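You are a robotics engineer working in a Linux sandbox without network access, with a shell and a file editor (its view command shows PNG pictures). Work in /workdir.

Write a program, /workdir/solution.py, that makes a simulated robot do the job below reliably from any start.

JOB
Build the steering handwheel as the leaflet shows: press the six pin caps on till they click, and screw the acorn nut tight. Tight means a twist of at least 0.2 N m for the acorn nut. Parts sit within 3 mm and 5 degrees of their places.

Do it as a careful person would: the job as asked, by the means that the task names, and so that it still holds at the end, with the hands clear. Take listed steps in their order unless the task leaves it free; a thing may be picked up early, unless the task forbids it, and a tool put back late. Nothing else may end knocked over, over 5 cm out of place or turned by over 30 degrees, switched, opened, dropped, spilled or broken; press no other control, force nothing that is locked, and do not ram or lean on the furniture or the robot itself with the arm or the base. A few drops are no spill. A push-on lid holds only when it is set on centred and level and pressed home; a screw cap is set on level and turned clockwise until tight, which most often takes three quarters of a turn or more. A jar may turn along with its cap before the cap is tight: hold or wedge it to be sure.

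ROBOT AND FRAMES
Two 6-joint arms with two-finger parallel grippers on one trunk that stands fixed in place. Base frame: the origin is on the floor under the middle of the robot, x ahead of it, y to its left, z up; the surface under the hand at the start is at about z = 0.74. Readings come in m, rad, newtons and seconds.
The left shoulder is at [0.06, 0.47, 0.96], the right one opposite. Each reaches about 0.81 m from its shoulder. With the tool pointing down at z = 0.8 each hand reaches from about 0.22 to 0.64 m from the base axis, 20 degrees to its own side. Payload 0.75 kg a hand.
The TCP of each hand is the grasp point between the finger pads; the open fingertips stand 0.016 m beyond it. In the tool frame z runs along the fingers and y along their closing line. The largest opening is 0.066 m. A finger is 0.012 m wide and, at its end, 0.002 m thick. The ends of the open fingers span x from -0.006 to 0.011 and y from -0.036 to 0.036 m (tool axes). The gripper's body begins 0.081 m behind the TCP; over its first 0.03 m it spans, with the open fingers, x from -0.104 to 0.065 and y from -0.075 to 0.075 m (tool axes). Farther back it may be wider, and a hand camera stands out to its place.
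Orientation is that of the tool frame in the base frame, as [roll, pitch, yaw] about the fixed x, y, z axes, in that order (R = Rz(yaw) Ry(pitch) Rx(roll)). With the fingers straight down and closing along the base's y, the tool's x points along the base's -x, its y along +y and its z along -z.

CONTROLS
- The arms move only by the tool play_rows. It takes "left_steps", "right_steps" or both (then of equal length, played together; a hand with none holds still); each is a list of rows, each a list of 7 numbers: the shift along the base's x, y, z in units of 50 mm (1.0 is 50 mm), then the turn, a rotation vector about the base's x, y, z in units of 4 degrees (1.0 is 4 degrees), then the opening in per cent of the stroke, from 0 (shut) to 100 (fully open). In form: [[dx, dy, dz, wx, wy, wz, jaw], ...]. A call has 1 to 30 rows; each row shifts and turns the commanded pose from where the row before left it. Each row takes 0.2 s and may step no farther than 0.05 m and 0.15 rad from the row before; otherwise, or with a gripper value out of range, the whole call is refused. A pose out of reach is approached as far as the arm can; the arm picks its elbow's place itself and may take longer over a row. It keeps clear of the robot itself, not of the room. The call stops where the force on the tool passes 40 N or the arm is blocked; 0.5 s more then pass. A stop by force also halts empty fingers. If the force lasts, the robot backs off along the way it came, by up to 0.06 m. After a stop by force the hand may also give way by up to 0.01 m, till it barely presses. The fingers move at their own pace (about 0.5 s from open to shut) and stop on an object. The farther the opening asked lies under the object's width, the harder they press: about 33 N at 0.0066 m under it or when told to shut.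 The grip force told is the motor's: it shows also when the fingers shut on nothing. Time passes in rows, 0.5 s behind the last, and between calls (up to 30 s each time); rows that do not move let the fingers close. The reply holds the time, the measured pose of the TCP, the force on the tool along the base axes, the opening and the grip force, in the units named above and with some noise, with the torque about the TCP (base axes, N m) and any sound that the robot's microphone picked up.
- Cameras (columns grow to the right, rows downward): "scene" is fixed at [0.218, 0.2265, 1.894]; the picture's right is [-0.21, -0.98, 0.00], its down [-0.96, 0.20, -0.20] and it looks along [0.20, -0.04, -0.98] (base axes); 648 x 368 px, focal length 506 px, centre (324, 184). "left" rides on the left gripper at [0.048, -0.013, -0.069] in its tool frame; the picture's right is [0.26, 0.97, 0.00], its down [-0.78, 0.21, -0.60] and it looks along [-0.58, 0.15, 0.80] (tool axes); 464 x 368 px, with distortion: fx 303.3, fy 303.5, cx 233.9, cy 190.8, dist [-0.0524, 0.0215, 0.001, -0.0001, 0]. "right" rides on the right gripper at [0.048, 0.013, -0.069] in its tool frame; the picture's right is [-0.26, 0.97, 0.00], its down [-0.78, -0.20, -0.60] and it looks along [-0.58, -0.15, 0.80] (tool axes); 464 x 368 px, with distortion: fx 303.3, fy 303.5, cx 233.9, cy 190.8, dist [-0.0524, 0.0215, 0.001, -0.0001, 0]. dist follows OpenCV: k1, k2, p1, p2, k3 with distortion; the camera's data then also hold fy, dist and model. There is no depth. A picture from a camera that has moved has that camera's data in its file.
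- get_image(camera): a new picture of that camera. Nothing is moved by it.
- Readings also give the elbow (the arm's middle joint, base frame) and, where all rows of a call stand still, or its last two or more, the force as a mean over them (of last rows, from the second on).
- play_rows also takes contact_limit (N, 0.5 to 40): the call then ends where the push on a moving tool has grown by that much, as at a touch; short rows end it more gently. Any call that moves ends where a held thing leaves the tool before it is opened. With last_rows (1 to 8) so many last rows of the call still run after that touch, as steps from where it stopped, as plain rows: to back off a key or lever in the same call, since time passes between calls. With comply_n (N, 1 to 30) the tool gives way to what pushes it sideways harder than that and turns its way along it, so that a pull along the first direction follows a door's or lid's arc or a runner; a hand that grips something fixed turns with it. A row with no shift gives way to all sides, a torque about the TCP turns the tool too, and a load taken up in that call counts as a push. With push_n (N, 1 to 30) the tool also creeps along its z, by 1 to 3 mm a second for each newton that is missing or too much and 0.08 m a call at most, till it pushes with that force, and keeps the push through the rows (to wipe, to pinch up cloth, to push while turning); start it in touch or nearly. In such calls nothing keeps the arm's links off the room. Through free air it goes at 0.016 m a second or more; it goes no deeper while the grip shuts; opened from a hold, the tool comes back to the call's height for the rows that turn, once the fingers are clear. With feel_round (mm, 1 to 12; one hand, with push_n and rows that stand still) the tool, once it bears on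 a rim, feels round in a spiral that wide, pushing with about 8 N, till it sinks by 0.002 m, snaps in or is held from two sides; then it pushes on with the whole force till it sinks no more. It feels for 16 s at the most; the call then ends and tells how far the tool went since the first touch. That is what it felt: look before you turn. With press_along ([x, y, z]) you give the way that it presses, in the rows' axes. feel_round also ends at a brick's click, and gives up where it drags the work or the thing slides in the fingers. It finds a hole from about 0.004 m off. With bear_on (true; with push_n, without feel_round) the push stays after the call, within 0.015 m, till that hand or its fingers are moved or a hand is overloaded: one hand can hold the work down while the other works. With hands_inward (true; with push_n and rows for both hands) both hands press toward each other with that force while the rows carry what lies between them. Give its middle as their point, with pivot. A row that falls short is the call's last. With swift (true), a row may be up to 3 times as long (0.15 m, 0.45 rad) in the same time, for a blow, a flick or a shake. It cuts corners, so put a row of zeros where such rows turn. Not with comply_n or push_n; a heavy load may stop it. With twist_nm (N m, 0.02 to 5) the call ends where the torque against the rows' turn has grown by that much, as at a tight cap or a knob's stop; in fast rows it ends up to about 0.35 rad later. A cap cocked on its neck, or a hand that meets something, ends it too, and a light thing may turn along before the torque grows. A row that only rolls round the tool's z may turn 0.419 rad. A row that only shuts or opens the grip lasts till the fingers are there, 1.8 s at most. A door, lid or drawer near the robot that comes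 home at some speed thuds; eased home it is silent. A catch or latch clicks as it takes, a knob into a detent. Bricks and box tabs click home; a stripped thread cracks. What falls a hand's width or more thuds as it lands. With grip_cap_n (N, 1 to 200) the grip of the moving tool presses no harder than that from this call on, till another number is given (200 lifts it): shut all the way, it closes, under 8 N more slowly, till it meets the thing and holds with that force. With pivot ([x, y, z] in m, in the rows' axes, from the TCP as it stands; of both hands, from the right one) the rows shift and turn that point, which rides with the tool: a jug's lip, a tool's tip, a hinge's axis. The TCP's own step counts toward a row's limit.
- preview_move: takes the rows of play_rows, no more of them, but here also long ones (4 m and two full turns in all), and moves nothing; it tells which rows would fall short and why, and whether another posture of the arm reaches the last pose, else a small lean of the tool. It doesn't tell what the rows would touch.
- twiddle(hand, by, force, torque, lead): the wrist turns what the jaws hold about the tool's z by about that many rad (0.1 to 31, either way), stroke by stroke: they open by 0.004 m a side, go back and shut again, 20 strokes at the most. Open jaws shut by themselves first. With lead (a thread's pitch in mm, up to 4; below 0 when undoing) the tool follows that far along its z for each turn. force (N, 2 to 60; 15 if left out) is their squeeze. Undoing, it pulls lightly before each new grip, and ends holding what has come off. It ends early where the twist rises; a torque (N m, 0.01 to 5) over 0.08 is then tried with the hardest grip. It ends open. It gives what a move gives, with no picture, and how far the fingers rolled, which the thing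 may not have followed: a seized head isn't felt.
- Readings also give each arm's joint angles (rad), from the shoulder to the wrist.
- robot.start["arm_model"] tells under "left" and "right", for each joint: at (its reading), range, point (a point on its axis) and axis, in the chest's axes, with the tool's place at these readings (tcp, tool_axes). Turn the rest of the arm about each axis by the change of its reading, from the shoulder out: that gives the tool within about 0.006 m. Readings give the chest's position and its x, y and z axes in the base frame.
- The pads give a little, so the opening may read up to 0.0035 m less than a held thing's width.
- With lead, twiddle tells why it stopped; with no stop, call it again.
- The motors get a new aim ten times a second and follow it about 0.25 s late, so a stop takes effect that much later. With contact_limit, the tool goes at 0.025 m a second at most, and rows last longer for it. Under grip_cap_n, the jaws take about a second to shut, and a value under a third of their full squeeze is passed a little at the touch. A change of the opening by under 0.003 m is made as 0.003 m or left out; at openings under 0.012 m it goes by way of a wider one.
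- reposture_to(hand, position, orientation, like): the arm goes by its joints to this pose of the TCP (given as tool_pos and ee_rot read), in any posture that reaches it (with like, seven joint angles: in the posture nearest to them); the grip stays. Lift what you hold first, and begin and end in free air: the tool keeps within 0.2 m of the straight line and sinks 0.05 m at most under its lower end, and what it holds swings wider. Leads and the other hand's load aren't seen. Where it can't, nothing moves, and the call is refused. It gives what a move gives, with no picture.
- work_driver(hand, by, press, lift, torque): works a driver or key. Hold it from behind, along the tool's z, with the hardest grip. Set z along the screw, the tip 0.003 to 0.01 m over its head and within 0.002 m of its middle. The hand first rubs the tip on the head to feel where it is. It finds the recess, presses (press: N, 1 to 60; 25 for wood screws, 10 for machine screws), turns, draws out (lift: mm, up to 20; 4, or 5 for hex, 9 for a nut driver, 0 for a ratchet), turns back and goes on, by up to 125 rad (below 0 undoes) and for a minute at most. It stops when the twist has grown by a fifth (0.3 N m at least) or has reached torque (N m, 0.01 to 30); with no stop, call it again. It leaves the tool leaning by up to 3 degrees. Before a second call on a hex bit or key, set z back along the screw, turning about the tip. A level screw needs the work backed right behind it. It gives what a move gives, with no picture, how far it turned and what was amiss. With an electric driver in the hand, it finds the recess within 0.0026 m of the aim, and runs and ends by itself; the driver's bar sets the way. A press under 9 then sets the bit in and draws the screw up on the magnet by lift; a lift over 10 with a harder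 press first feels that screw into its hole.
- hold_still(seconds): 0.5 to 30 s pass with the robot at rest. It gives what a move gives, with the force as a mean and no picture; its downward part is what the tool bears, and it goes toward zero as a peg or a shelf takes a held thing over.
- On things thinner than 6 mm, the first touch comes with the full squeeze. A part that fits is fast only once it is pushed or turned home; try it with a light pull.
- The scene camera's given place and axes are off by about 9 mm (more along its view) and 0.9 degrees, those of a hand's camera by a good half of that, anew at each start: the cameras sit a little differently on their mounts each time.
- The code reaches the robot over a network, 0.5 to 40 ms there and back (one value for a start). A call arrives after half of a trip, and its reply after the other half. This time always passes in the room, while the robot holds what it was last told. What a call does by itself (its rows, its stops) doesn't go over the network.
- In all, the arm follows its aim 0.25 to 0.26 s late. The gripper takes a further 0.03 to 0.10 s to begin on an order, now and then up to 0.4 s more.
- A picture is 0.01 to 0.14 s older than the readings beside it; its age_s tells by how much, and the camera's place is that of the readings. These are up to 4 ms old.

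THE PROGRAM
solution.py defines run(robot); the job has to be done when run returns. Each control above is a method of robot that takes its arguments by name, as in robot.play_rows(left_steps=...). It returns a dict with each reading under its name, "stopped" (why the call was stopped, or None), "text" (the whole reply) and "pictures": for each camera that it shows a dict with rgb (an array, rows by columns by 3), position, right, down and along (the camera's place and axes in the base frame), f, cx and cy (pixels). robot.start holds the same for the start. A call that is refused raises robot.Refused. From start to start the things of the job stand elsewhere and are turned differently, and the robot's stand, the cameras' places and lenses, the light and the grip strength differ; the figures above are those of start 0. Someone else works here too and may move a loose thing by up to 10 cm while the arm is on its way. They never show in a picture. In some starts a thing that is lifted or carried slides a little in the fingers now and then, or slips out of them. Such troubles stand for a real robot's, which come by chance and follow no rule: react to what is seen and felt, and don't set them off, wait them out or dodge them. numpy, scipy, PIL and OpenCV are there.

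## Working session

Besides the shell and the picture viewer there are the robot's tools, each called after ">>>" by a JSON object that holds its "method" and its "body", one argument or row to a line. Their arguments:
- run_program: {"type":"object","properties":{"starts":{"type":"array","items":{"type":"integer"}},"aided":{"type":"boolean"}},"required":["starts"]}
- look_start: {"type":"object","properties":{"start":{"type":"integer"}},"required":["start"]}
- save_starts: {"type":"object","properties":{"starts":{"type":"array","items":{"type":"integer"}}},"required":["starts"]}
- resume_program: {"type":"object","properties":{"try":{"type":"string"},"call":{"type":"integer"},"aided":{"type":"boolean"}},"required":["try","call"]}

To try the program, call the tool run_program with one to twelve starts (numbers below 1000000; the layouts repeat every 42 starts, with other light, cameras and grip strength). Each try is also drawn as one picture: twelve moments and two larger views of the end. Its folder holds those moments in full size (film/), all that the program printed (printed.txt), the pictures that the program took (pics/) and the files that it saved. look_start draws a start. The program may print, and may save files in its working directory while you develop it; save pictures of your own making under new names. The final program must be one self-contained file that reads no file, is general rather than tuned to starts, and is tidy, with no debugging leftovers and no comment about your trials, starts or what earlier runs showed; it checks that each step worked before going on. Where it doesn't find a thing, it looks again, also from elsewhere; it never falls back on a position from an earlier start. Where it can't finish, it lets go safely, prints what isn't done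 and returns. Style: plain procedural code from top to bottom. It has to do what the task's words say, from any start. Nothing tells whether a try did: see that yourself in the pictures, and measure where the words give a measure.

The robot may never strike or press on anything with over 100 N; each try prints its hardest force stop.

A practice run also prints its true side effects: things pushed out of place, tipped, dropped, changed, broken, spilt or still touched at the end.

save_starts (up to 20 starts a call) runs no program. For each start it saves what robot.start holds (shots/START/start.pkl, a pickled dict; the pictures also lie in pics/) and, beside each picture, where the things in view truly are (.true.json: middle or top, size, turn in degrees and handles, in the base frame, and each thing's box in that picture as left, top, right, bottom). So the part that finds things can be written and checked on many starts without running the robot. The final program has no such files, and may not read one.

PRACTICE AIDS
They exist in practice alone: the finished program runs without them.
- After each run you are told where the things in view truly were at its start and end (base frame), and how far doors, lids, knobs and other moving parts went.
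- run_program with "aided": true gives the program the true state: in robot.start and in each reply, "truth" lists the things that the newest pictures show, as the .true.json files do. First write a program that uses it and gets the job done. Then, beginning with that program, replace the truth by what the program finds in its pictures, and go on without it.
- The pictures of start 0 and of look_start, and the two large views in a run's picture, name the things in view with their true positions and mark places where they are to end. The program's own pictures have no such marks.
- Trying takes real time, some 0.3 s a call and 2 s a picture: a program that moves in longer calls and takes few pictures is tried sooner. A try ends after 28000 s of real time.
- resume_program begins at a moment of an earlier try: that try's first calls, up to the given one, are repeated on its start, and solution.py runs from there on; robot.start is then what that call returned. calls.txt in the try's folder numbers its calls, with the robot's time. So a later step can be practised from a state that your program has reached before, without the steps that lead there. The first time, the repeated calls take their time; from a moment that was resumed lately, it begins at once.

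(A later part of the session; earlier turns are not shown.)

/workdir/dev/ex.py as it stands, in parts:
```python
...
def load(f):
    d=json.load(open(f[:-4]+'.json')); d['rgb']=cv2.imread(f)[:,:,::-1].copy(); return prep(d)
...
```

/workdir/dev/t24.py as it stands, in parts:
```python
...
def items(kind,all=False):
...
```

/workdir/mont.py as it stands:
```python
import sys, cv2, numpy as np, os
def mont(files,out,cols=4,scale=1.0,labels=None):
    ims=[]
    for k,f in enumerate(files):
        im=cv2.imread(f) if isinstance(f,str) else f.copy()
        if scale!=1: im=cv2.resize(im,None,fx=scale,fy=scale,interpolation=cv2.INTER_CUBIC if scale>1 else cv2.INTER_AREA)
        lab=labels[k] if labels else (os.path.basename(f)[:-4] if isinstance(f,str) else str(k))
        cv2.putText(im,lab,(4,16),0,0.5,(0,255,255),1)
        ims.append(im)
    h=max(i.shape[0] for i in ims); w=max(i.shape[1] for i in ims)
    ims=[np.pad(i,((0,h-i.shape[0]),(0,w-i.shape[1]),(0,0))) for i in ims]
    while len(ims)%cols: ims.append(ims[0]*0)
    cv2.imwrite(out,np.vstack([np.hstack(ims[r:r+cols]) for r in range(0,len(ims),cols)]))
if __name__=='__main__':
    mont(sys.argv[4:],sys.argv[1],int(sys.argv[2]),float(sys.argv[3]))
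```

```bash
cd /workdir/dev; python - <<'EOF'
import pickle
f=open('/workdir/runs/019_start1/rec.pkl','rb'); pickle.load(f)
try:
    while 1:
        n,r=pickle.load(f)
        if 'heard' in r['text']: print({k:v for k,v in r.items() if 'heard' in k or 'sound' in k})
except EOFError: pass
EOF
cd /tmp/replay;  python /workdir/mont.py /tmp/m.png 2 1.6 fits/{046,047}.png
```

```text
{'heard': 'snap'}
{'heard': 'snap'}
```

View /tmp/m.png

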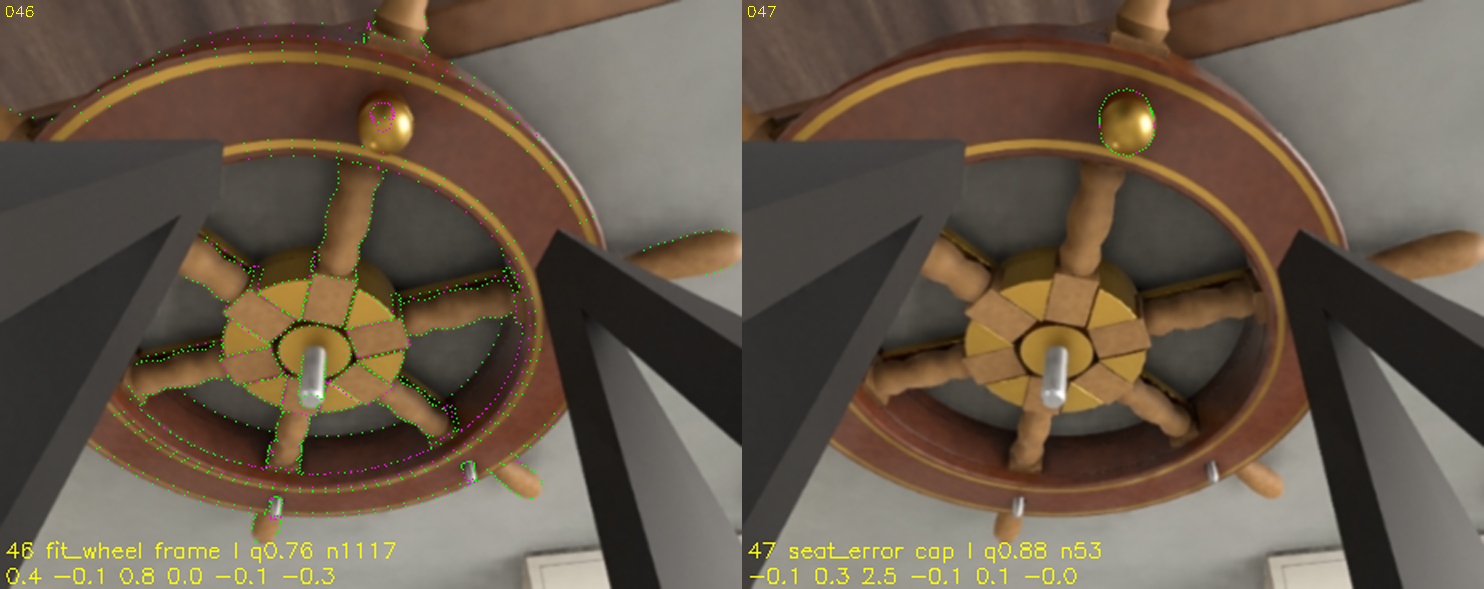

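```bash
cd /workdir; wc -l dev/src/*.py; cat dev/build.py; cat dev/src/00_head.py dev/src/10_geometry.py dev/src/20_arm.py
```

```text
   42 dev/src/00_head.py
   82 dev/src/10_geometry.py
  199 dev/src/20_arm.py
  208 dev/src/30_shapes.py
  177 dev/src/40_vision.py
   84 dev/src/50_colour.py
   73 dev/src/52_room.py
  149 dev/src/55_calibration.py
  106 dev/src/57_tracking.py
  155 dev/src/60_survey.py
  122 dev/src/70_handling.py
  148 dev/src/75_wheel.py
   87 dev/src/80_fitting.py
    9 dev/src/90_run.py
 1641 total
import glob, sys
src=''.join(open(f).read() for f in sorted(glob.glob('/workdir/dev/src/*.py')))
open('/workdir/dev/lib.py','w').write(src)
if len(sys.argv)>1:
    if sys.argv[1]=='final': open('/workdir/solution.py','w').write(src)
    else: open('/workdir/solution.py','w').write("import sys; sys.path.insert(0,'/workdir/dev')\n"+open(sys.argv[1]).read())
print(len(src.splitlines()),'lines')
"""Builds the steering handwheel: spokes, face ring, pin caps, hub plate and acorn nut.

The hand cameras find the parts by fitting their outlines. Views of the wheel frame also
calibrate the arms, whose readings are off by some degrees. Poses are 4 x 4 matrices,
lengths are in metres, and the state of the work is kept in the dict `job`.
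"""
import itertools

import cv2
import numpy as np
from scipy.spatial.transform import Rotation

HANDS = ("left", "right")
TABLE = 0.74
DEG = np.pi / 180
SIXTH = np.pi / 3

# The parts. Heights count from a part's underside.
RIM_IN, RIM_OUT, RIM_TOP = 0.0923, 0.125, 0.0256
SLOT_HALF, SLOT_FLOOR = 0.0096, 0.008
PIN_CIRCLE, PIN_RADIUS, PIN_TOP = 0.1088, 0.003, 0.0432
HUB_RADIUS, BOSS_RADIUS, STUD_RADIUS, STUD_TOP = 0.04, 0.016, 0.005, 0.0535
RIB_HALF, RIB_TOP = 0.0046, 0.0064
SPOKE_SIDE, HOLE_RADIUS = 0.0177, 0.0036
SPOKE_FOOT, SPOKE_BLOCK, SPOKE_END = (-0.091, -0.0668), (-0.0195, 0.0195), 0.076
RING_HEIGHT, STRIPES = 0.008, ((0.0952, 0.0978), (0.1197, 0.1224))
REST_HEIGHT, REST_RADIUS = 0.014, 0.128
PLATE_FLANGE, PLATE_HEIGHT, PLATE_HOLE = 0.004, 0.016, 0.0057
CAP_RADIUS, CAP_WALL, CAP_HEIGHT = 0.0078, 0.0092, 0.0158
NUT_FLAT, NUT_WALL, NUT_DOME, NUT_HEIGHT = 0.013, 0.0142, 0.01235, 0.0265

# The robot.
JOINTS = [0, 1, 3, 4, 5, 6]
STROKE = 0.066
TIP = np.array([0.0036, 0.0, 0.015])
TOOL_LENGTH, WRIST_REACH, FULL_REACH, UPRIGHT_REACH = 0.2, 0.595, 0.604, 0.57
SLACK = np.array([0.1, 0.8, 0.1, 0.12, 0.1, 0.15]) * DEG
STIFFNESS = np.array([43.0, 265.0, 227.0, 10.0, 37.0, 10.0])

# The room: the tool stays beyond NEAREST, and swings round only this side of FRONT, for the
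# leaflets' stands may begin at BACK and rise from there with STAND_SLOPE.
NEAREST, FRONT, BACK, STAND_SLOPE, STAND_HEIGHT = 0.22, 0.45, 0.565, 0.22, 0.29


# ---------------------------------------------------------------- geometry

def pose(rotation, position):
    matrix = np.eye(4)
    matrix[:3, :3], matrix[:3, 3] = rotation, position
    return matrix


def inverse(matrix):
    return pose(matrix[:3, :3].T, -matrix[:3, :3].T @ matrix[:3, 3])


def rotation(vector):
    return cv2.Rodrigues(np.array(vector, float))[0]


def rotation_vector(matrix):
    skew = (matrix - matrix.T)[[2, 0, 1], [1, 2, 0]] / 2
    sine = np.linalg.norm(skew)
    return skew * np.arctan2(sine, (np.trace(matrix) - 1) / 2) / max(sine, 1e-15)


def nearest_rotation(columns):
    left, _, right = np.linalg.svd(np.array(columns, float).T)
    return left @ right


def twist(vector):
    """The pose made of a shift and a rotation vector."""
    return pose(rotation(vector[3:]), vector[:3])


def untwist(matrix):
    return np.r_[matrix[:3, 3], rotation_vector(matrix[:3, :3])]


def level(x=0.0, y=0.0, z=0.0, yaw=0.0):
    return twist([x, y, z, 0, 0, yaw])


def yaw_of(matrix):
    return np.arctan2(matrix[1, 0], matrix[0, 0])


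def wrapped(angle, period=2 * np.pi):
    return (angle + period / 2) % period - period / 2


def heading(angle):
    return np.array([np.cos(angle), np.sin(angle)])


def bearing(vector):
    return np.arctan2(vector[1], vector[0])


def placed(matrix, points):
    return points @ matrix[:3, :3].T + matrix[:3, 3]


def gap(goal, start):
    """The shift and turn, in the base's axes, that lead from one pose to another."""
    return np.r_[goal[:3, 3] - start[:3, 3], rotation_vector(goal[:3, :3] @ start[:3, :3].T)]


def displaced(matrix, step):
    return pose(rotation(step[3:]) @ matrix[:3, :3], matrix[:3, 3] + step[:3])


def raised(matrix, height):
    return level(z=height) @ matrix


def pointing(tip, yaw, lean=0.0):
    """The tool pose with the fingertips at tip and the camera looking toward yaw.

    With lean, the wrist lies back from the tips and the fingers slant toward yaw.
    """
    axes = rotation([0, 0, yaw]) @ rotation([0, -lean, 0]) @ np.diag([-1.0, 1.0, -1.0])
    return pose(axes, np.array(tip) - axes @ TIP)


# ---------------------------------------------------------------- arms

def new_arm(start, hand):
    """The model and state of an arm. Its true joint angles are its readings plus "bias"."""
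    model, chest = start["arm_model"][hand], np.array(start["chest position"])
    axes = np.array(model["axis"])[JOINTS]
    points = np.array(model["point"])[JOINTS] + chest
    home = pose(nearest_rotation(model["tool_axes"]), np.array(model["tcp"]) + chest)
    angles = np.array(model["at"])[JOINTS]
    given = inverse(home) @ camera_pose(start["pictures"][hand])
    return {"axes": axes / np.linalg.norm(axes, axis=1)[:, None], "points": points,
            "home": home, "home_angles": angles, "limits": np.array(model["range"])[JOINTS],
            "shoulder": points[1], "angles": angles, "bias": np.zeros(6),
            "given_mount": given, "mount": given, "pictures": 1,
            "command": home, "droop": np.zeros(6), "slack": np.zeros(6),
            "jaw": STROKE, "width": STROKE, "held": None}


def forward(arm, angles):
    """The tool's pose at these joint angles, and its Jacobian."""
    chain, axes, points = np.eye(4), [], []
    for axis, point, turn in zip(arm["axes"], arm["points"], angles - arm["home_angles"]):
        axes.append(chain[:3, :3] @ axis)
        points.append(placed(chain, point))
        turned = rotation(axis * turn)
        chain = chain @ pose(turned, point - turned @ point)
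    tool = chain @ arm["home"]
    return tool, np.vstack([np.cross(axes, tool[:3, 3] - np.array(points)).T, np.array(axes).T])


def joint_angles(arm, goal, seed=None):
    """The joint angles, elbow up, that bring the tool to a pose, drawn back if it is too far."""
    beyond = max(0.0, 1 - FULL_REACH / stretch(arm, goal))
    goal = level(*beyond * (arm["shoulder"] - wrist_of(goal))) @ goal
    if seed is None:
        out = bearing(wrist_of(goal) - arm["shoulder"])
        side = np.sign(arm["axes"][0, 2])
        seed = np.array([side * out, 0.4, 1.2, 0.0, 1.4, side * wrapped(out - bearing(-goal[:2, 0]))])
    angles, weights = seed.copy(), np.array([1, 1, 1, 0.2, 0.2, 0.2])
    for _ in range(30):
        tool, jacobian = forward(arm, angles)
        error, jacobian = gap(goal, tool) * weights, jacobian * weights[:, None]
        if np.linalg.norm(error) < 1e-5:
            break
        step = np.linalg.solve(jacobian.T @ jacobian + 1e-6 * np.eye(6), jacobian.T @ error)
        angles += step * min(1, 0.4 / np.abs(step).max())
        angles[2] = max(angles[2], 0.22)
    return angles


def wrist_of(tool):
    return tool[:3, 3] - TOOL_LENGTH * tool[:3, 2]


def stretch(arm, tool):
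    return np.linalg.norm(wrist_of(tool) - arm["shoulder"])


def reaches(arm, tool):
    if not 0.16 < stretch(arm, tool) < WRIST_REACH:
        return False
    angles = joint_angles(arm, tool)
    read, margin = angles - arm["bias"], SLACK + np.array([4, 0.4, 4, 4, 4, 4]) * DEG
    in_range = (read > arm["limits"][:, 0] + margin) & (read < arm["limits"][:, 1] - margin)
    return in_range.all() and np.linalg.norm(gap(tool, forward(arm, angles)[0])) < 1e-3


def tool_pose(arm):
    """Where the tool truly is."""
    return forward(arm, arm["angles"] + arm["bias"])[0]


def take_readings(job, reply):
    job["reply"] = reply
    for hand in HANDS:
        arm = job[hand]
        roll, pitch, yaw = reply[hand + "_ee_rot"]
        axes = rotation([0, 0, yaw]) @ rotation([0, pitch, 0]) @ rotation([roll, 0, 0])
        seed = np.array(reply[hand + "_joint angles"])[JOINTS]
        arm["angles"] = joint_angles(arm, pose(axes, reply[hand + "_tool_pos"]), seed)
        arm["width"] = reply[hand + "_width"]


def note_droop(arm):
    """Notes how far the command lies from where the tool has come to rest in free air."""
    arm["droop"] = gap(arm["command"], forward(arm, arm["angles"] + SLACK * arm["slack"])[0])


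def play(job, hand, commands, pause=0, **options):
    """Sends commanded poses as rows, then still rows. Returns why it stopped, or None."""
    arm, steps = job[hand], []
    for command in commands:
        step = gap(command, arm["command"])
        count = int(max(np.linalg.norm(step[:3]) / 0.049, np.linalg.norm(step[3:]) / 0.147)) + 1
        steps += [step / count] * count
        arm["command"] = command
    steps += [np.zeros(6)] * pause
    jaw = float(np.clip(100 * arm["jaw"] / STROKE, 0, 100))
    rows = [np.r_[step[:3] / 0.05, step[3:] / (4 * DEG), jaw].tolist() for step in steps]
    for first in range(0, len(rows), 30):
        reply = job["robot"].play_rows(**{hand + "_steps": rows[first:first + 30]}, **options)
        take_readings(job, reply)
        if reply["stopped"]:
            arm["command"] = forward(arm, arm["angles"])[0]
            arm["droop"], arm["slack"] = np.zeros(6), np.zeros(6)
            return reply["stopped"]
    return None


def move(job, hand, *goals, step=0.03, free=True, force=(0, 0, 0), pause=0):
    """Moves the tool straight to each true pose in turn, taking up the slack of the joints.

    A move that may touch something is not free. With force, the command goes as far
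    beyond the goal as the soft joints need to push with it.
    """
    arm = job[hand]
    angles, commands = arm["angles"], []
    for goal in goals:
        first, last = angles, joint_angles(arm, goal) - arm["bias"]
        start, (end, jacobian) = forward(arm, first)[0], forward(arm, last)
        bend = jacobian[:3].T @ np.array(force, float) / STIFFNESS
        length = np.linalg.norm(gap(end, start)[:3] + jacobian[:3] @ bend)
        count = int(max(length / step, np.abs(last - first).max() / 0.12)) + 1
        for share in np.arange(1, count + 1) / count:
            between = first + share * (last - first)
            target = pose(forward(arm, between)[0][:3, :3], start[:3, 3] + share * (end[:3, 3] - start[:3, 3]))
            following = joint_angles(arm, target, between)
            arm["slack"] = np.clip(arm["slack"] + (following - angles) / (0.04 * DEG), -1, 1)
            angles = following
            commands.append(displaced(forward(arm, angles + SLACK * arm["slack"] + share * bend)[0], arm["droop"]))
    stopped = play(job, hand, commands, pause)
    if free and not stopped:
        note_droop(arm)
    return stopped


def trimmed(arm, goal, drop):
    """The pose, lower than now by drop, that is nearest over a goal by the waist and wrist alone.

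    The shoulder and elbow have too much friction for small corrections.
    """
    angles = joint_angles(arm, raised(tool_pose(arm), -drop), arm["angles"] + arm["bias"])
    tool, jacobian = forward(arm, angles)
    weights, light = np.array([1, 1, 0, 0.03, 0.03, 0.1]), [0, 3, 4, 5]
    angles[light] += np.linalg.lstsq(jacobian[:, light] * weights[:, None], gap(goal, tool) * weights, rcond=None)[0]
    return forward(arm, angles)[0]


def descend(job, hand, goal, within=0.0007):
    """Comes down to a pose in free air, correcting on the way and never turning back."""
    arm = job[hand]
    for _ in range(7):
        error = gap(tool_pose(arm), goal)
        if error[2] < 0.0009 and max(np.hypot(*error[:2]), 0.12 * abs(error[5])) < within:
            break
        drop = 0.0 if error[2] < 0.0009 else max(0.7 * error[2], error[2] - 0.004) if error[2] > 0.002 else error[2]
        stopped = move(job, hand, trimmed(arm, goal, drop), step=0.004)
        if stopped:
            return stopped
    return None


def set_jaw(job, hand, opening, **options):
    job[hand]["jaw"] = opening
    play(job, hand, [], pause=3, **options)
    return job[hand]["width"]


def tip_of(tool):
    return placed(tool, TIP)


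def travel(job, hand, goal, height=0.075):
    """Goes to a pose with the fingertips at least this high over the table and well short of the stands."""
    start = tool_pose(job[hand])
    way = np.linalg.norm(gap(goal, start) * [1, 1, 0, 0.1, 0.1, 0.1])
    if way < 0.02:
        return move(job, hand, goal)
    up, over = (raised(tool, max(0.0, TABLE + height - tip_of(tool)[2])) for tool in (start, goal))
    drawn = [level(x=FRONT - tool[0, 3]) @ tool for tool in (up, over) if tool[0, 3] > FRONT and way > 0.08]
    legs = [[up]] * int(up[2, 3] > start[2, 3] + 0.004) + [drawn + [over]] + [[goal]] * int(over[2, 3] > goal[2, 3])
    for leg in legs:
        stopped = move(job, hand, *leg, step=0.035)
        if stopped:
            return stopped
    return None


def park(job, hand):
    """Takes a hand out of the other's way."""
    tip = job[hand]["shoulder"] * [1, 0.9, 0] + [0.24, 0, TABLE + 0.24]
    if np.linalg.norm(tip_of(tool_pose(job[hand])) - tip) > 0.04:
        travel(job, hand, pointing(tip, 0.0), 0.1)


def other(hand):
    return HANDS[1 - HANDS.index(hand)]
```

```bash
cd /workdir; cat dev/src/30_shapes.py dev/src/40_vision.py dev/src/50_colour.py
```

```text
# ---------------------------------------------------------------- shapes of the parts
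# An outline is an array of edge points: position, direction, and shade. The shade is 1 or -1
# where it is known that the edge's right or left side, seen from above, is the brighter.

def line(start, end, count):
    start, along = np.array(start, float), np.subtract(end, start)
    points = start + (np.arange(count)[:, None] + 0.5) / count * along
    return np.c_[points, np.tile(along / np.linalg.norm(along), (count, 1)), np.zeros(count)]


def arc(radius, z, count, span=(0, 2 * np.pi), x=0.0, shade=0):
    cos, sin = heading(span[0] + (np.arange(count) + 0.5) / count * (span[1] - span[0]))
    ones = np.ones(count)
    return np.c_[x + radius * cos, radius * sin, z * ones, -sin, cos, 0 * ones, shade * ones]


def placed_edges(matrix, edges):
    return np.c_[placed(matrix, edges[:, :3]), edges[:, 3:6] @ matrix[:3, :3].T, edges[:, 6]]


def sixfold(edges):
    return np.vstack([placed_edges(level(yaw=k * SIXTH), np.vstack(edges)) for k in range(6)])


def block(ends, count):
    half, edges = SPOKE_SIDE / 2, []
    for z in (0, SPOKE_SIDE):
        edges += [line([ends[0], y, z], [ends[1], y, z], count) for y in (-half, half)]
        edges += [line([x, -half, z], [x, half, z], 6) for x in ends]
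    return edges + [line([x, y, 0], [x, y, SPOKE_SIDE], 5) for x in ends for y in (-half, half)]


def turned(profile, eye, count, at=np.eye(4)):
    """The two sides, seen from eye, of a body turned about z. Profile rows are (z, radius)."""
    profile, eye = np.array(profile), placed(inverse(at), eye)
    steps = np.diff(profile, axis=0)
    lengths = np.r_[0, np.cumsum(np.hypot(*steps.T))]
    spots = (np.arange(count) + 0.5) / count * lengths[-1]
    z, radius = (np.interp(spots, lengths, column) for column in profile.T)
    slope = (steps[:, 1] / steps[:, 0])[np.searchsorted(lengths, spots) - 1]
    cosine = (radius - slope * (z - eye[2])) / np.hypot(*eye[:2])
    sides = []
    for sign in (-1, 1):
        cos, sin = heading(bearing(eye) + sign * np.arccos(np.clip(cosine, -1, 1)))
        points = np.c_[radius * cos, radius * sin, z]
        along = np.cross(np.c_[cos, sin, -slope], points - eye)
        along /= np.linalg.norm(along, axis=1)[:, None]
        sides.append(np.c_[points, along, np.zeros(count)][np.abs(cosine) < 1])
    return placed_edges(at, np.vstack(sides))


def dome(radius, base, top):
    return [(base + (top - base) * np.sin(a), radius * np.cos(a)) for a in np.linspace(0, np.pi / 2, 24)]


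def rounded(profile, eye, count):
    """The curved parts of the outline, seen from eye, of a convex body turned about z."""
    z, radius = np.array(profile).T
    sight = ([0, 0, z.mean()] - eye) / np.linalg.norm([0, 0, z.mean()] - eye)
    side = np.r_[heading(bearing(sight) + np.pi / 2), 0]
    normals = heading((np.arange(count) + 0.5) * 2 * np.pi / count).T @ [side, np.cross(sight, side)]
    flat = np.hypot(normals[:, :1], normals[:, 1:2])
    outermost = np.argmax(flat * radius + normals[:, 2:] * z, axis=1)
    points = np.c_[normals[:, :2] / flat * radius[outermost, None], z[outermost]]
    return np.c_[points, np.cross(normals, sight), np.zeros(count)]


def inside_turned(profile, z, radius):
    return radius < np.interp(z, *np.array(profile).T, left=0, right=0) - 0.0003


def folded(points):
    """Radius, and x, |y| and z within the nearest of six sectors."""
    radius = np.hypot(points[:, 0], points[:, 1])
    x, y = radius * heading(wrapped(bearing(points.T), SIXTH))
    return radius, x, np.abs(y), points[:, 2]


def frame_sector():
    edges = [arc(BOSS_RADIUS, RIM_TOP, 5, (0, SIXTH))]
    for radius, count in ((RIM_IN, 20), (RIM_OUT, 24), (HUB_RADIUS, 7)):
        cut = np.arcsin(SLOT_HALF / radius)
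        edges += [arc(radius, RIM_TOP, count, (cut, SIXTH - cut)), arc(radius, SLOT_FLOOR, 4, (-cut, cut))]
    edges += [arc(radius, 0, 14, (0, SIXTH)) for radius in (RIM_IN, RIM_OUT)]
    inner, outer, hub = np.sqrt(np.square([RIM_IN, RIM_OUT, HUB_RADIUS]) - SLOT_HALF ** 2)
    for y in (-SLOT_HALF, SLOT_HALF):
        for z, count in ((RIM_TOP, 10), (SLOT_FLOOR, 5)):
            edges += [line([inner, y, z], [outer, y, z], count), line([BOSS_RADIUS, y, z], [hub, y, z], count - 2)]
        edges += [line([x, y, SLOT_FLOOR], [x, y, RIM_TOP], 5) for x in (inner, outer, hub)]
    return edges + [line([HUB_RADIUS, y, RIB_TOP], [RIM_IN, y, RIB_TOP], 12) for y in (-RIB_HALF, RIB_HALF)]


FRAME_EDGES = sixfold(frame_sector())
RING_EDGES = sixfold([arc(radius, z, 14, (0, SIXTH)) for radius in (RIM_IN + 0.0005, RIM_OUT - 0.0005)
                      for z in (0, RING_HEIGHT)]
                     + [arc(radius, RING_HEIGHT, 14, (0, SIXTH), shade=shade)
                        for stripe in STRIPES for radius, shade in zip(stripe, (1, -1))]
                     + [arc(HOLE_RADIUS, RING_HEIGHT, 24, x=PIN_CIRCLE)])
SPOKE_EDGES = np.vstack(block(SPOKE_FOOT, 8) + block(SPOKE_BLOCK, 12) + [arc(HOLE_RADIUS, SPOKE_SIDE, 20)])
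SPOKE_AXIS = twist([0, 0, SPOKE_SIDE / 2, 0, np.pi / 2, 0])
SPOKE_WAIST = np.array([(-66.8, 7), (-61, 8.4), (-55, 6.8), (-47, 8.5), (-40, 8.1), (-32, 6.5), (-25.5, 8.4),
                        (-19.5, 7.1)]) / 1000
SPOKE_HANDLE = np.array([(19.5, 7.1), (24, 8.4), (27, 6.3), (32, 5.9), (45, 7.8), (58, 8.8), (68, 8.3), (73, 6.2),
                         (76, 1)]) / 1000
PLATE_EDGES = np.vstack([arc(HUB_RADIUS, z, 60) for z in (0, PLATE_FLANGE)]
                        + [arc(BOSS_RADIUS, z, 30) for z in (PLATE_FLANGE, PLATE_HEIGHT)]
                        + [arc(PLATE_HOLE, PLATE_HEIGHT, 20)])
CAP_PROFILE = [(0, CAP_RADIUS)] + dome(CAP_RADIUS, CAP_WALL, CAP_HEIGHT)
NUT_PROFILE = dome(NUT_DOME, NUT_WALL, NUT_HEIGHT)
NUT_EDGE = NUT_FLAT / np.sqrt(3)
NUT_EDGES = sixfold([line([NUT_FLAT, -NUT_EDGE, z], [NUT_FLAT, NUT_EDGE, z], 6) for z in (0, NUT_WALL)]
                    + [line([NUT_FLAT, NUT_EDGE, 0], [NUT_FLAT, NUT_EDGE, NUT_WALL], 6)])


def post(radius, foot, top, eye, at):
    sides = turned([(foot, radius), (top - 0.002, radius)], eye, 12, at)
    return np.vstack([sides, placed_edges(at, arc(radius - 0.001, top, 10))])


def outline(kind, eye):
    """All edges of a part, in its own frame, for a camera at eye."""
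    if kind == "frame":
        pins = [post(PIN_RADIUS, SLOT_FLOOR + 0.004, PIN_TOP, eye, level(*PIN_CIRCLE * heading(k * SIXTH)))
                for k in range(6)]
        return np.vstack([FRAME_EDGES, post(STUD_RADIUS, RIM_TOP + 0.002, STUD_TOP, eye, np.eye(4))] + pins)
    if kind == "spoke":
        return np.vstack([SPOKE_EDGES] + [turned(side, eye, 20, SPOKE_AXIS) for side in (SPOKE_WAIST, SPOKE_HANDLE)])
    if kind == "plate":
        return np.vstack([PLATE_EDGES, turned([(PLATE_FLANGE, BOSS_RADIUS), (PLATE_HEIGHT, BOSS_RADIUS)], eye, 5)])
    if kind == "cap":
        return np.vstack([rounded(CAP_PROFILE, eye, 48), turned(CAP_PROFILE[:2], eye, 6)])
    if kind == "nut":
        return np.vstack([NUT_EDGES, rounded(NUT_PROFILE, eye, 40)])
    return RING_EDGES


def inside(kind, points):
    """Which points, in a part's own frame, lie inside it."""
    if kind == "spoke":
        x, y, z = points[:, 0], np.abs(points[:, 1]), np.abs(points[:, 2] - SPOKE_SIDE / 2)
        square = ((x > SPOKE_FOOT[0]) & (x < SPOKE_FOOT[1])) | (np.abs(x) < SPOKE_BLOCK[1])
        return np.where(square, np.maximum(y, z) < SPOKE_SIDE / 2,
                        inside_turned(np.vstack([SPOKE_WAIST, SPOKE_HANDLE]), x, np.hypot(y, z)))
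    radius, x, y, z = folded(points)
    rim = (radius > RIM_IN) & (radius < RIM_OUT)
    if kind == "frame":
        slotted = (rim | (radius < HUB_RADIUS)) & (z < np.where(y > SLOT_HALF, RIM_TOP, SLOT_FLOOR))
        pins = (np.hypot(x - PIN_CIRCLE, y) < PIN_RADIUS - 0.0002) & (z < PIN_TOP)
        middle = z < np.where(radius < STUD_RADIUS - 0.0002, STUD_TOP, RIM_TOP)
        return slotted | pins | (middle & (radius < BOSS_RADIUS)) | ((radius < RIM_IN) & (y < RIB_HALF) & (z < RIB_TOP))
    if kind == "plate":
        return (radius < HUB_RADIUS) & (z < np.where(radius < BOSS_RADIUS - 0.0002, PLATE_HEIGHT, PLATE_FLANGE))
    if kind == "cap":
        return inside_turned(CAP_PROFILE, z, radius)
    if kind == "nut":
        return np.where(z < NUT_WALL, x < NUT_FLAT, inside_turned(NUT_PROFILE, z, radius))
    return rim & (z < RING_HEIGHT)


# Half length, half width and height of a box round each part.
BOUNDS = {"frame": (RIM_OUT, RIM_OUT, STUD_TOP), "ring": (RIM_OUT, RIM_OUT, RING_HEIGHT),
          "spoke": (-SPOKE_FOOT[0], SPOKE_SIDE / 2, SPOKE_SIDE), "plate": (HUB_RADIUS, HUB_RADIUS, PLATE_HEIGHT),
          "cap": (CAP_RADIUS, CAP_RADIUS, CAP_HEIGHT), "nut": (2 * NUT_EDGE, 2 * NUT_EDGE, NUT_HEIGHT)}


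def within(things, points, shaped=True):
    """Which points of the room lie inside one of these things, or else in the box round one."""
    hit = np.zeros(points.shape[:-1], bool)
    for thing in things:
        local = placed(inverse(thing["pose"]), points)
        near = (np.abs(local) < BOUNDS[thing["kind"]]).all(-1) & (local[..., 2] > 0)
        hit[near] |= inside(thing["kind"], local[near]) if shaped else True
    return hit


def footprint(thing):
    """Discs, as x, y and radius, that cover a thing seen from above."""
    length, radius, height = BOUNDS[thing["kind"]]
    middles = np.array([[0, 0, height / 2]])
    if thing["kind"] == "spoke":
        middles, radius = middles + np.linspace(0.008 - length, SPOKE_END - 0.008, 11)[:, None] * [1, 0, 0], 0.011
    return np.c_[placed(thing["pose"], middles)[:, :2], np.full(len(middles), radius)]


def distance_to(discs, points):
    """How far points lie outside the nearest of these discs."""
    return (np.linalg.norm(points[..., None, :2] - discs[:, :2], axis=-1) - discs[:, 2]).min(-1)


def apart(discs, others):
    return (distance_to(discs, others) - others[:, 2]).min()


# A finger in the tool frame, y counted from its pad: the blade and the bulge at its root.
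FINGER_BLADE = np.array([[8.9, 0, 14.8], [-1.3, 0, 14.2], [8.9, 1.5, 14.8], [-1.3, 1.5, 14.2],
                         [30, 4.5, -50], [22.5, 29, -50], [-24, 6, -50], [-24, 29, -50]]) / 1000
FINGER_ROOT = np.array([[30, 5, -50], [37, 6, -59], [30, 34, -50], [36, 34, -59], [0, 6, -60], [0, 60, -56]]) / 1000
FINGER_EDGES = np.vstack([line([0.0093, 0.0007, 0.0131], [0.0162, 0.0149, -0.02], 20),
                          line([-0.0019, 0.0001, 0.0119], [-0.0167, 0.00425, -0.03], 20),
                          line([0.0074, 0.00017, 0.01476], [-0.0002, -0.00006, 0.01419], 10)])


def both_fingers(points, width):
    """Points of a finger, moved to each of the two fingers at this opening."""
    shifted = points + np.eye(points.shape[1])[1] * width / 2
    return shifted, shifted * [1, -1, 1, 1, -1, 1, 1][:points.shape[1]]


# ---------------------------------------------------------------- fitting outlines to pictures

# Turns red, green and blue into brightness and two strengthened colour differences.
VIVID = np.array([[0.3, 1.5, 0], [0.4, -1.5, 1.5], [0.3, 0, -1.5]], np.float32)


def camera_pose(picture):
    return pose(nearest_rotation([picture["right"], picture["down"], picture["along"]]), picture["position"])


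def project(view, points):
    """The pixels of points given in the camera's frame."""
    lens = view["lens"]
    return points[..., :2] / np.maximum(points[..., 2:], 0.003) * lens[[0, 1], [0, 1]] + lens[:2, 2]


def look(job, hand):
    """Takes a picture with a hand's camera and returns it as a view."""
    arm, picture = job[hand], job["robot"].get_image(camera=hand)["pictures"][hand]
    lens = np.array([[picture["f"], 0, picture["cx"]], [0, picture.get("fy", picture["f"]), picture["cy"]], [0, 0, 1]])
    rgb = cv2.undistort(picture["rgb"], lens, np.array(picture.get("dist", np.zeros(5)), float))
    # Both readings are a little noisy; their mean tells where the robot takes the camera to sit.
    arm["pictures"] += 1
    given = inverse(forward(arm, arm["angles"])[0]) @ camera_pose(picture)
    arm["given_mount"] = displaced(arm["given_mount"], gap(given, arm["given_mount"]) / arm["pictures"])
    angles = joint_angles(arm, camera_pose(picture) @ inverse(arm["given_mount"]), arm["angles"])
    view = {"hand": hand, "lens": lens, "angles": (angles + arm["angles"]) / 2, "width": arm["width"],
            "image": cv2.GaussianBlur(rgb.astype(np.float32), (0, 0), 0.7)}
    return located(job, view)


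def located(job, view):
    """Gives a view its camera's pose and the mask of what the fingers leave open."""
    arm = job[view["hand"]]
    view["tool"] = forward(arm, view["angles"] + arm["bias"])[0]
    view["pose"] = view["tool"] @ arm["mount"]
    hidden = np.zeros(view["image"].shape[:2], np.uint8)
    for corners in both_fingers(FINGER_BLADE, view["width"]) + both_fingers(FINGER_ROOT, view["width"]):
        pixels = project(view, placed(inverse(arm["mount"]), corners))
        cv2.fillConvexPoly(hidden, cv2.convexHull(np.round(pixels).astype(np.int32)), 1)
    hidden[[0, -1]], hidden[:, [0, -1]] = 1, 1
    view["open"] = 1 - cv2.dilate(hidden, np.ones((7, 7)))
    return view


def sample(image, pixels, mode=cv2.INTER_LINEAR):
    """The image at a two-dimensional array of pixels; zero outside it."""
    pixels = np.clip(pixels, -10, 2000).astype(np.float32)
    return cv2.remap(image, pixels[..., 0], pixels[..., 1], mode)


def in_sight(view, points, things):
    """Which points of the room the view shows, not hidden by the fingers or these things."""
    seen = placed(inverse(view["pose"]), points)
    shown = (seen[:, 2] > 0.02) & (sample(view["open"], project(view, seen)[None], cv2.INTER_NEAREST)[0] > 0)
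    rays = view["pose"][:3, 3] - points[shown]
    steps = np.r_[np.arange(0.001, 0.012, 0.001), np.arange(0.012, 0.11, 0.0025)]
    trail = points[shown, None] + steps[:, None] * (rays / np.linalg.norm(rays, axis=1)[:, None])[:, None]
    shown[shown] = ~within(things, trail).any(1)
    return shown


def visible_edges(view, group, others=()):
    """The edges that the view shows of a group of things, in the frame of its first."""
    eye = view["pose"][:3, 3]
    edges = np.vstack([placed_edges(thing["pose"], outline(thing["kind"], placed(inverse(thing["pose"]), eye)))
                       for thing in group])
    edges = edges[in_sight(view, edges[:, :3], list(group) + list(others))]
    return placed_edges(inverse(group[0]["pose"]), edges)


def edge_pixels(view, seen, edges):
    """The pixels of edge points and the normals there, for a pose in the camera's frame."""
    pixels = project(view, placed(seen, edges[:, :3]))
    along = project(view, placed(seen, edges[:, :3] + 1e-4 * edges[:, 3:6])) - pixels
    return pixels, np.c_[-along[:, 1], along[:, 0]] / (np.linalg.norm(along, axis=1)[:, None] + 1e-12)


def find_edges(view, pixels, normals, shades, reach):
    """How far along each normal the likeliest edge lies, and its contrast."""
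    offsets = np.arange(-reach - 1, reach + 1.01, 0.5)
    across = pixels[:, None] + offsets[:, None] * normals[:, None]
    sideways = 1.5 * np.c_[-normals[:, 1], normals[:, 0]][:, None]
    profile = sum(sample(view["image"], across + k * sideways) for k in (-1, 0, 1)) / 3
    change = profile[:, 2:] - profile[:, :-2]
    contrast = np.linalg.norm(change, axis=2)
    peaks = (contrast[:, 1:-1] >= contrast[:, :-2]) & (contrast[:, 1:-1] > contrast[:, 2:])
    peaks &= change[:, 1:-1, 1] * shades[:, None] >= 0
    peaks &= sample(view["open"], across[:, 2:-2], cv2.INTER_NEAREST) > 0
    score = peaks * np.sqrt(contrast[:, 1:-1]) * np.exp(-(offsets[2:-2] / reach) ** 2)
    rows, best = np.arange(len(pixels)), score.argmax(1) + 1
    before, peak, after = (contrast[rows, best + k] for k in (-1, 0, 1))
    offset = offsets[best + 1] + 0.25 * (before - after) / np.minimum(before - 2 * peak + after, -1e-6)
    return offset, np.where(score.max(1) > 0, peak, 0)


def refine(view, seen, edges, spread, step, reaches):
    """Moves edges onto the picture's, from a step off the expected pose and held to it by spread."""
    for reach in reaches:
        pixels, normals = edge_pixels(view, seen @ twist(step), edges)
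        offset, contrast = find_edges(view, pixels, normals, edges[:, 6], reach)
        wanted = (pixels * normals).sum(1) + offset
        for _ in range(3):
            current = seen @ twist(step)
            points = placed(current, edges[:, :3])
            error = (project(view, points) * normals).sum(1) - wanted
            pull = normals * view["lens"][0, 0] / points[:, 2:]
            pull = np.c_[pull, -(pull * points[:, :2]).sum(1) / points[:, 2]] @ current[:3, :3]
            jacobian = np.c_[pull, np.cross(edges[:, :3], pull)]
            weight = np.clip(contrast / 15 - 0.2, 0, 1) / (1 + (error / (0.25 * reach)) ** 2) ** 2
            weight /= (0.35 * reach) ** 2
            information = jacobian.T @ (jacobian * weight[:, None])
            step = step - np.linalg.solve(information + np.diag(spread ** -2),
                                          jacobian.T @ (weight * error) + step / spread ** 2)
    return step, information, (np.abs(error) < 0.8) & (contrast > 4)


def edge_directions(view, blur):
    """The way that the picture's edges run, as doubled angles, about as long for faint as for strong ones."""
    if blur not in view:
        soft = cv2.GaussianBlur(view["image"], (0, 0), blur) @ VIVID
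        right, down = (cv2.Sobel(soft, cv2.CV_32F, *order) for order in ((1, 0), (0, 1)))
        doubled = np.dstack([(right ** 2 - down ** 2).sum(2), 2 * (right * down).sum(2)])
        strength = np.linalg.norm(doubled, axis=2, keepdims=True)
        view[blur] = doubled / (strength + 30) ** 0.85 * view["open"][..., None]
    return view[blur]


def likely_steps(view, seen, edges, spread, count):
    """A few unlike steps off the expected pose that lay the edges along edges of the picture."""
    edges, chance = edges[::len(edges) // 120 + 1], np.random.default_rng(0)
    steps = np.zeros((1, 6))
    for scale, blur in ((1.1, 2.0), (0.25, 1.0)):
        steps = np.vstack([steps, np.resize(steps, (1200, 6)) + chance.normal(size=(1200, 6)) * spread * scale])
        turns = Rotation.from_rotvec(steps[:, 3:]).as_matrix().transpose(0, 2, 1)
        pixels, ahead = (project(view, placed(seen, points @ turns + steps[:, None, :3]))
                         for points in (edges[:, :3], edges[:, :3] + 1e-4 * edges[:, 3:6]))
        doubled = heading(2 * bearing((ahead - pixels).T)).T
        score = -(sample(edge_directions(view, blur), pixels) * doubled).sum(2).mean(1)
        best = []
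        for _ in range(count):
            best.append(score.argmax())
            score[np.linalg.norm(pixels - pixels[best[-1]], axis=2).mean(1) < 3] = -np.inf
        steps = steps[best]
    return list(steps)


def fit_edges(view, expected, edges, spread):
    """Fits edges, given in the frame of an expected pose, which may be off by spread along its axes.

    Returns the pose, what the picture tells of it, and the number and share of matched points.
    """
    if len(edges) < 12:
        return {"pose": expected, "information": np.zeros((6, 6)), "matched": 0, "share": 0.0}
    seen, spread = inverse(view["pose"]) @ expected, np.maximum(spread, 1e-6)
    starts = [np.zeros(6)] + likely_steps(view, seen, edges, spread, 4)
    schedules = [(5, 4, 3, 2, 2)] + [(12, 10, 8, 6, 5, 4, 3, 2, 2)] * int(spread.max() > 0.02)
    results = [refine(view, seen, edges, spread, step, reaches) for step in starts for reaches in schedules]
    step, information, matched = max(results, key=lambda r: r[2].sum() - 0.5 * np.sum((r[0] / spread) ** 2))
    return {"pose": expected @ twist(step), "information": information,
            "matched": int(matched.sum()), "share": float(matched.mean())}


def fit(view, group, spread, others=()):
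    """Fits a rigid group of things, then again with the edges that show at the pose found."""
    expected, spread = group[0]["pose"], np.array(spread, float)
    rough = fit_edges(view, expected, visible_edges(view, group, others), spread)
    shift = rough["pose"] @ inverse(expected)
    edges = visible_edges(view, [{**thing, "pose": shift @ thing["pose"]} for thing in group], others)
    if min(len(edges), rough["matched"]) < 12:
        return {**rough, "matched": 0, "share": 0.0}
    step, information, matched = refine(view, inverse(view["pose"]) @ expected, edges, np.maximum(spread, 1e-6),
                                        untwist(inverse(expected) @ rough["pose"]), (4, 3, 2, 2))
    return {"pose": expected @ twist(step), "information": information,
            "matched": int(matched.sum()), "share": float(matched.mean())}


# ---------------------------------------------------------------- the table seen from above

CELL = 0.002


def grid(low, high, cell):
    return np.stack(np.meshgrid(*(np.arange(a, b, cell) for a, b in zip(low, high)), indexing="ij"), -1)


def patch(view):
    """The cells of the table round the middle of a view."""
    ray = view["pose"][:3, :3] @ [0, -0.2, 1]
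    middle = view["pose"][:2, 3] + ray[:2] * (view["pose"][2, 3] - TABLE) / max(-ray[2], 0.5)
    return middle + grid((-0.3, -0.3), (0.3, 0.3), CELL)


def tints(view):
    """How coloured, how brassy and how bright each pixel is, next to the grey mat."""
    if "tints" not in view:
        logs = np.log(view["image"] + 4)
        red, yellow, light = logs[..., 0] - logs[..., 1], logs[..., 1] - logs[..., 2], logs[..., 1]
        mat = (view["open"] > 0) & (light > np.percentile(light[view["open"] > 0], 40))
        mat &= red + yellow < np.percentile((red + yellow)[mat], 60)
        red, yellow, light = (plane - np.median(plane[mat]) for plane in (red, yellow, light))
        view["tints"] = np.dstack([np.clip((red + yellow - 0.15) / 0.2, 0, 1),
                                   np.clip((yellow - 1.6 * red - 0.05) / 0.15, 0, 1) * (red + yellow > 0.25),
                                   light]).astype(np.float32)
    return view["tints"]


def from_above(view, cells, height):
    """The view's tints laid on cells at a height over the table, and which of them it shows."""
    seen = placed(inverse(view["pose"]), np.dstack([cells, np.full(cells.shape[:2], TABLE + height)]))
    pixels = project(view, seen)
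    steep = view["pose"][2, 3] - TABLE - height > 0.45 * np.linalg.norm(seen, axis=2)
    shown = sample(view["open"], pixels, cv2.INTER_NEAREST) * (steep & (seen[..., 2] > 0.02))
    return sample(tints(view), pixels), shown.astype(np.float32)


def band(inner, outer):
    """A ring of cells."""
    size = int(outer / CELL) + 1
    radius = CELL * np.hypot(*np.mgrid[-size:size + 1, -size:size + 1])
    return ((radius >= inner) & (radius <= outer)).astype(np.float32)


def mean_over(plane, shown, stencil, least=0.5):
    """The mean under a stencil at each cell; NaN where too little of it is shown."""
    cover = cv2.filter2D(shown, -1, stencil, borderType=cv2.BORDER_CONSTANT)
    total = cv2.filter2D(plane * shown, -1, stencil, borderType=cv2.BORDER_CONSTANT)
    return np.where(cover > least * stencil.sum(), total / np.maximum(cover, 1e-6), np.nan)


def peaks(score, cells, least, spacing):
    """The indices, best first, at which a score peaks above least."""
    score, found = np.nan_to_num(score, nan=-1.0), []
    while score.max() > least and len(found) < 8:
        found.append(np.unravel_index(score.argmax(), score.shape))
        score[np.linalg.norm(cells - cells[found[-1]], axis=2) < spacing] = -1
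    return found


def rim_score(planes, shown):
    """How much each cell looks like the middle of a wooden rim."""
    coloured = planes[..., 0]
    return (mean_over(coloured, shown, band(RIM_IN + 0.005, RIM_OUT - 0.005), 0.35)
            - mean_over(coloured, shown, band(RIM_OUT + 0.006, RIM_OUT + 0.02), 0.25) / 2
            - mean_over(coloured, shown, band(0.05, RIM_IN - 0.008), 0.35) / 2)


def spot_frame(view):
    """The rough pose of the wheel frame, by its rim, brass hub and ribs; None if not in view."""
    cells = patch(view)
    planes, shown = from_above(view, cells, 0.018)
    hub = mean_over(planes[..., 1], shown, band(0, HUB_RADIUS - 0.005))
    found = peaks(rim_score(planes, shown) + np.minimum(hub, 0.6), cells, 0.8, 1.0)
    if not found:
        return None
    planes, shown = from_above(view, cells, RIB_TOP)
    offsets = cells - cells[found[0]]
    ribs = (planes[..., 0] + planes[..., 1]) * shown * (np.abs(np.linalg.norm(offsets, axis=2) - 0.066) < 0.014)
    return level(*cells[found[0]], TABLE, np.angle(np.sum(ribs * np.exp(6j * bearing(offsets.T).T))) / 6)
```

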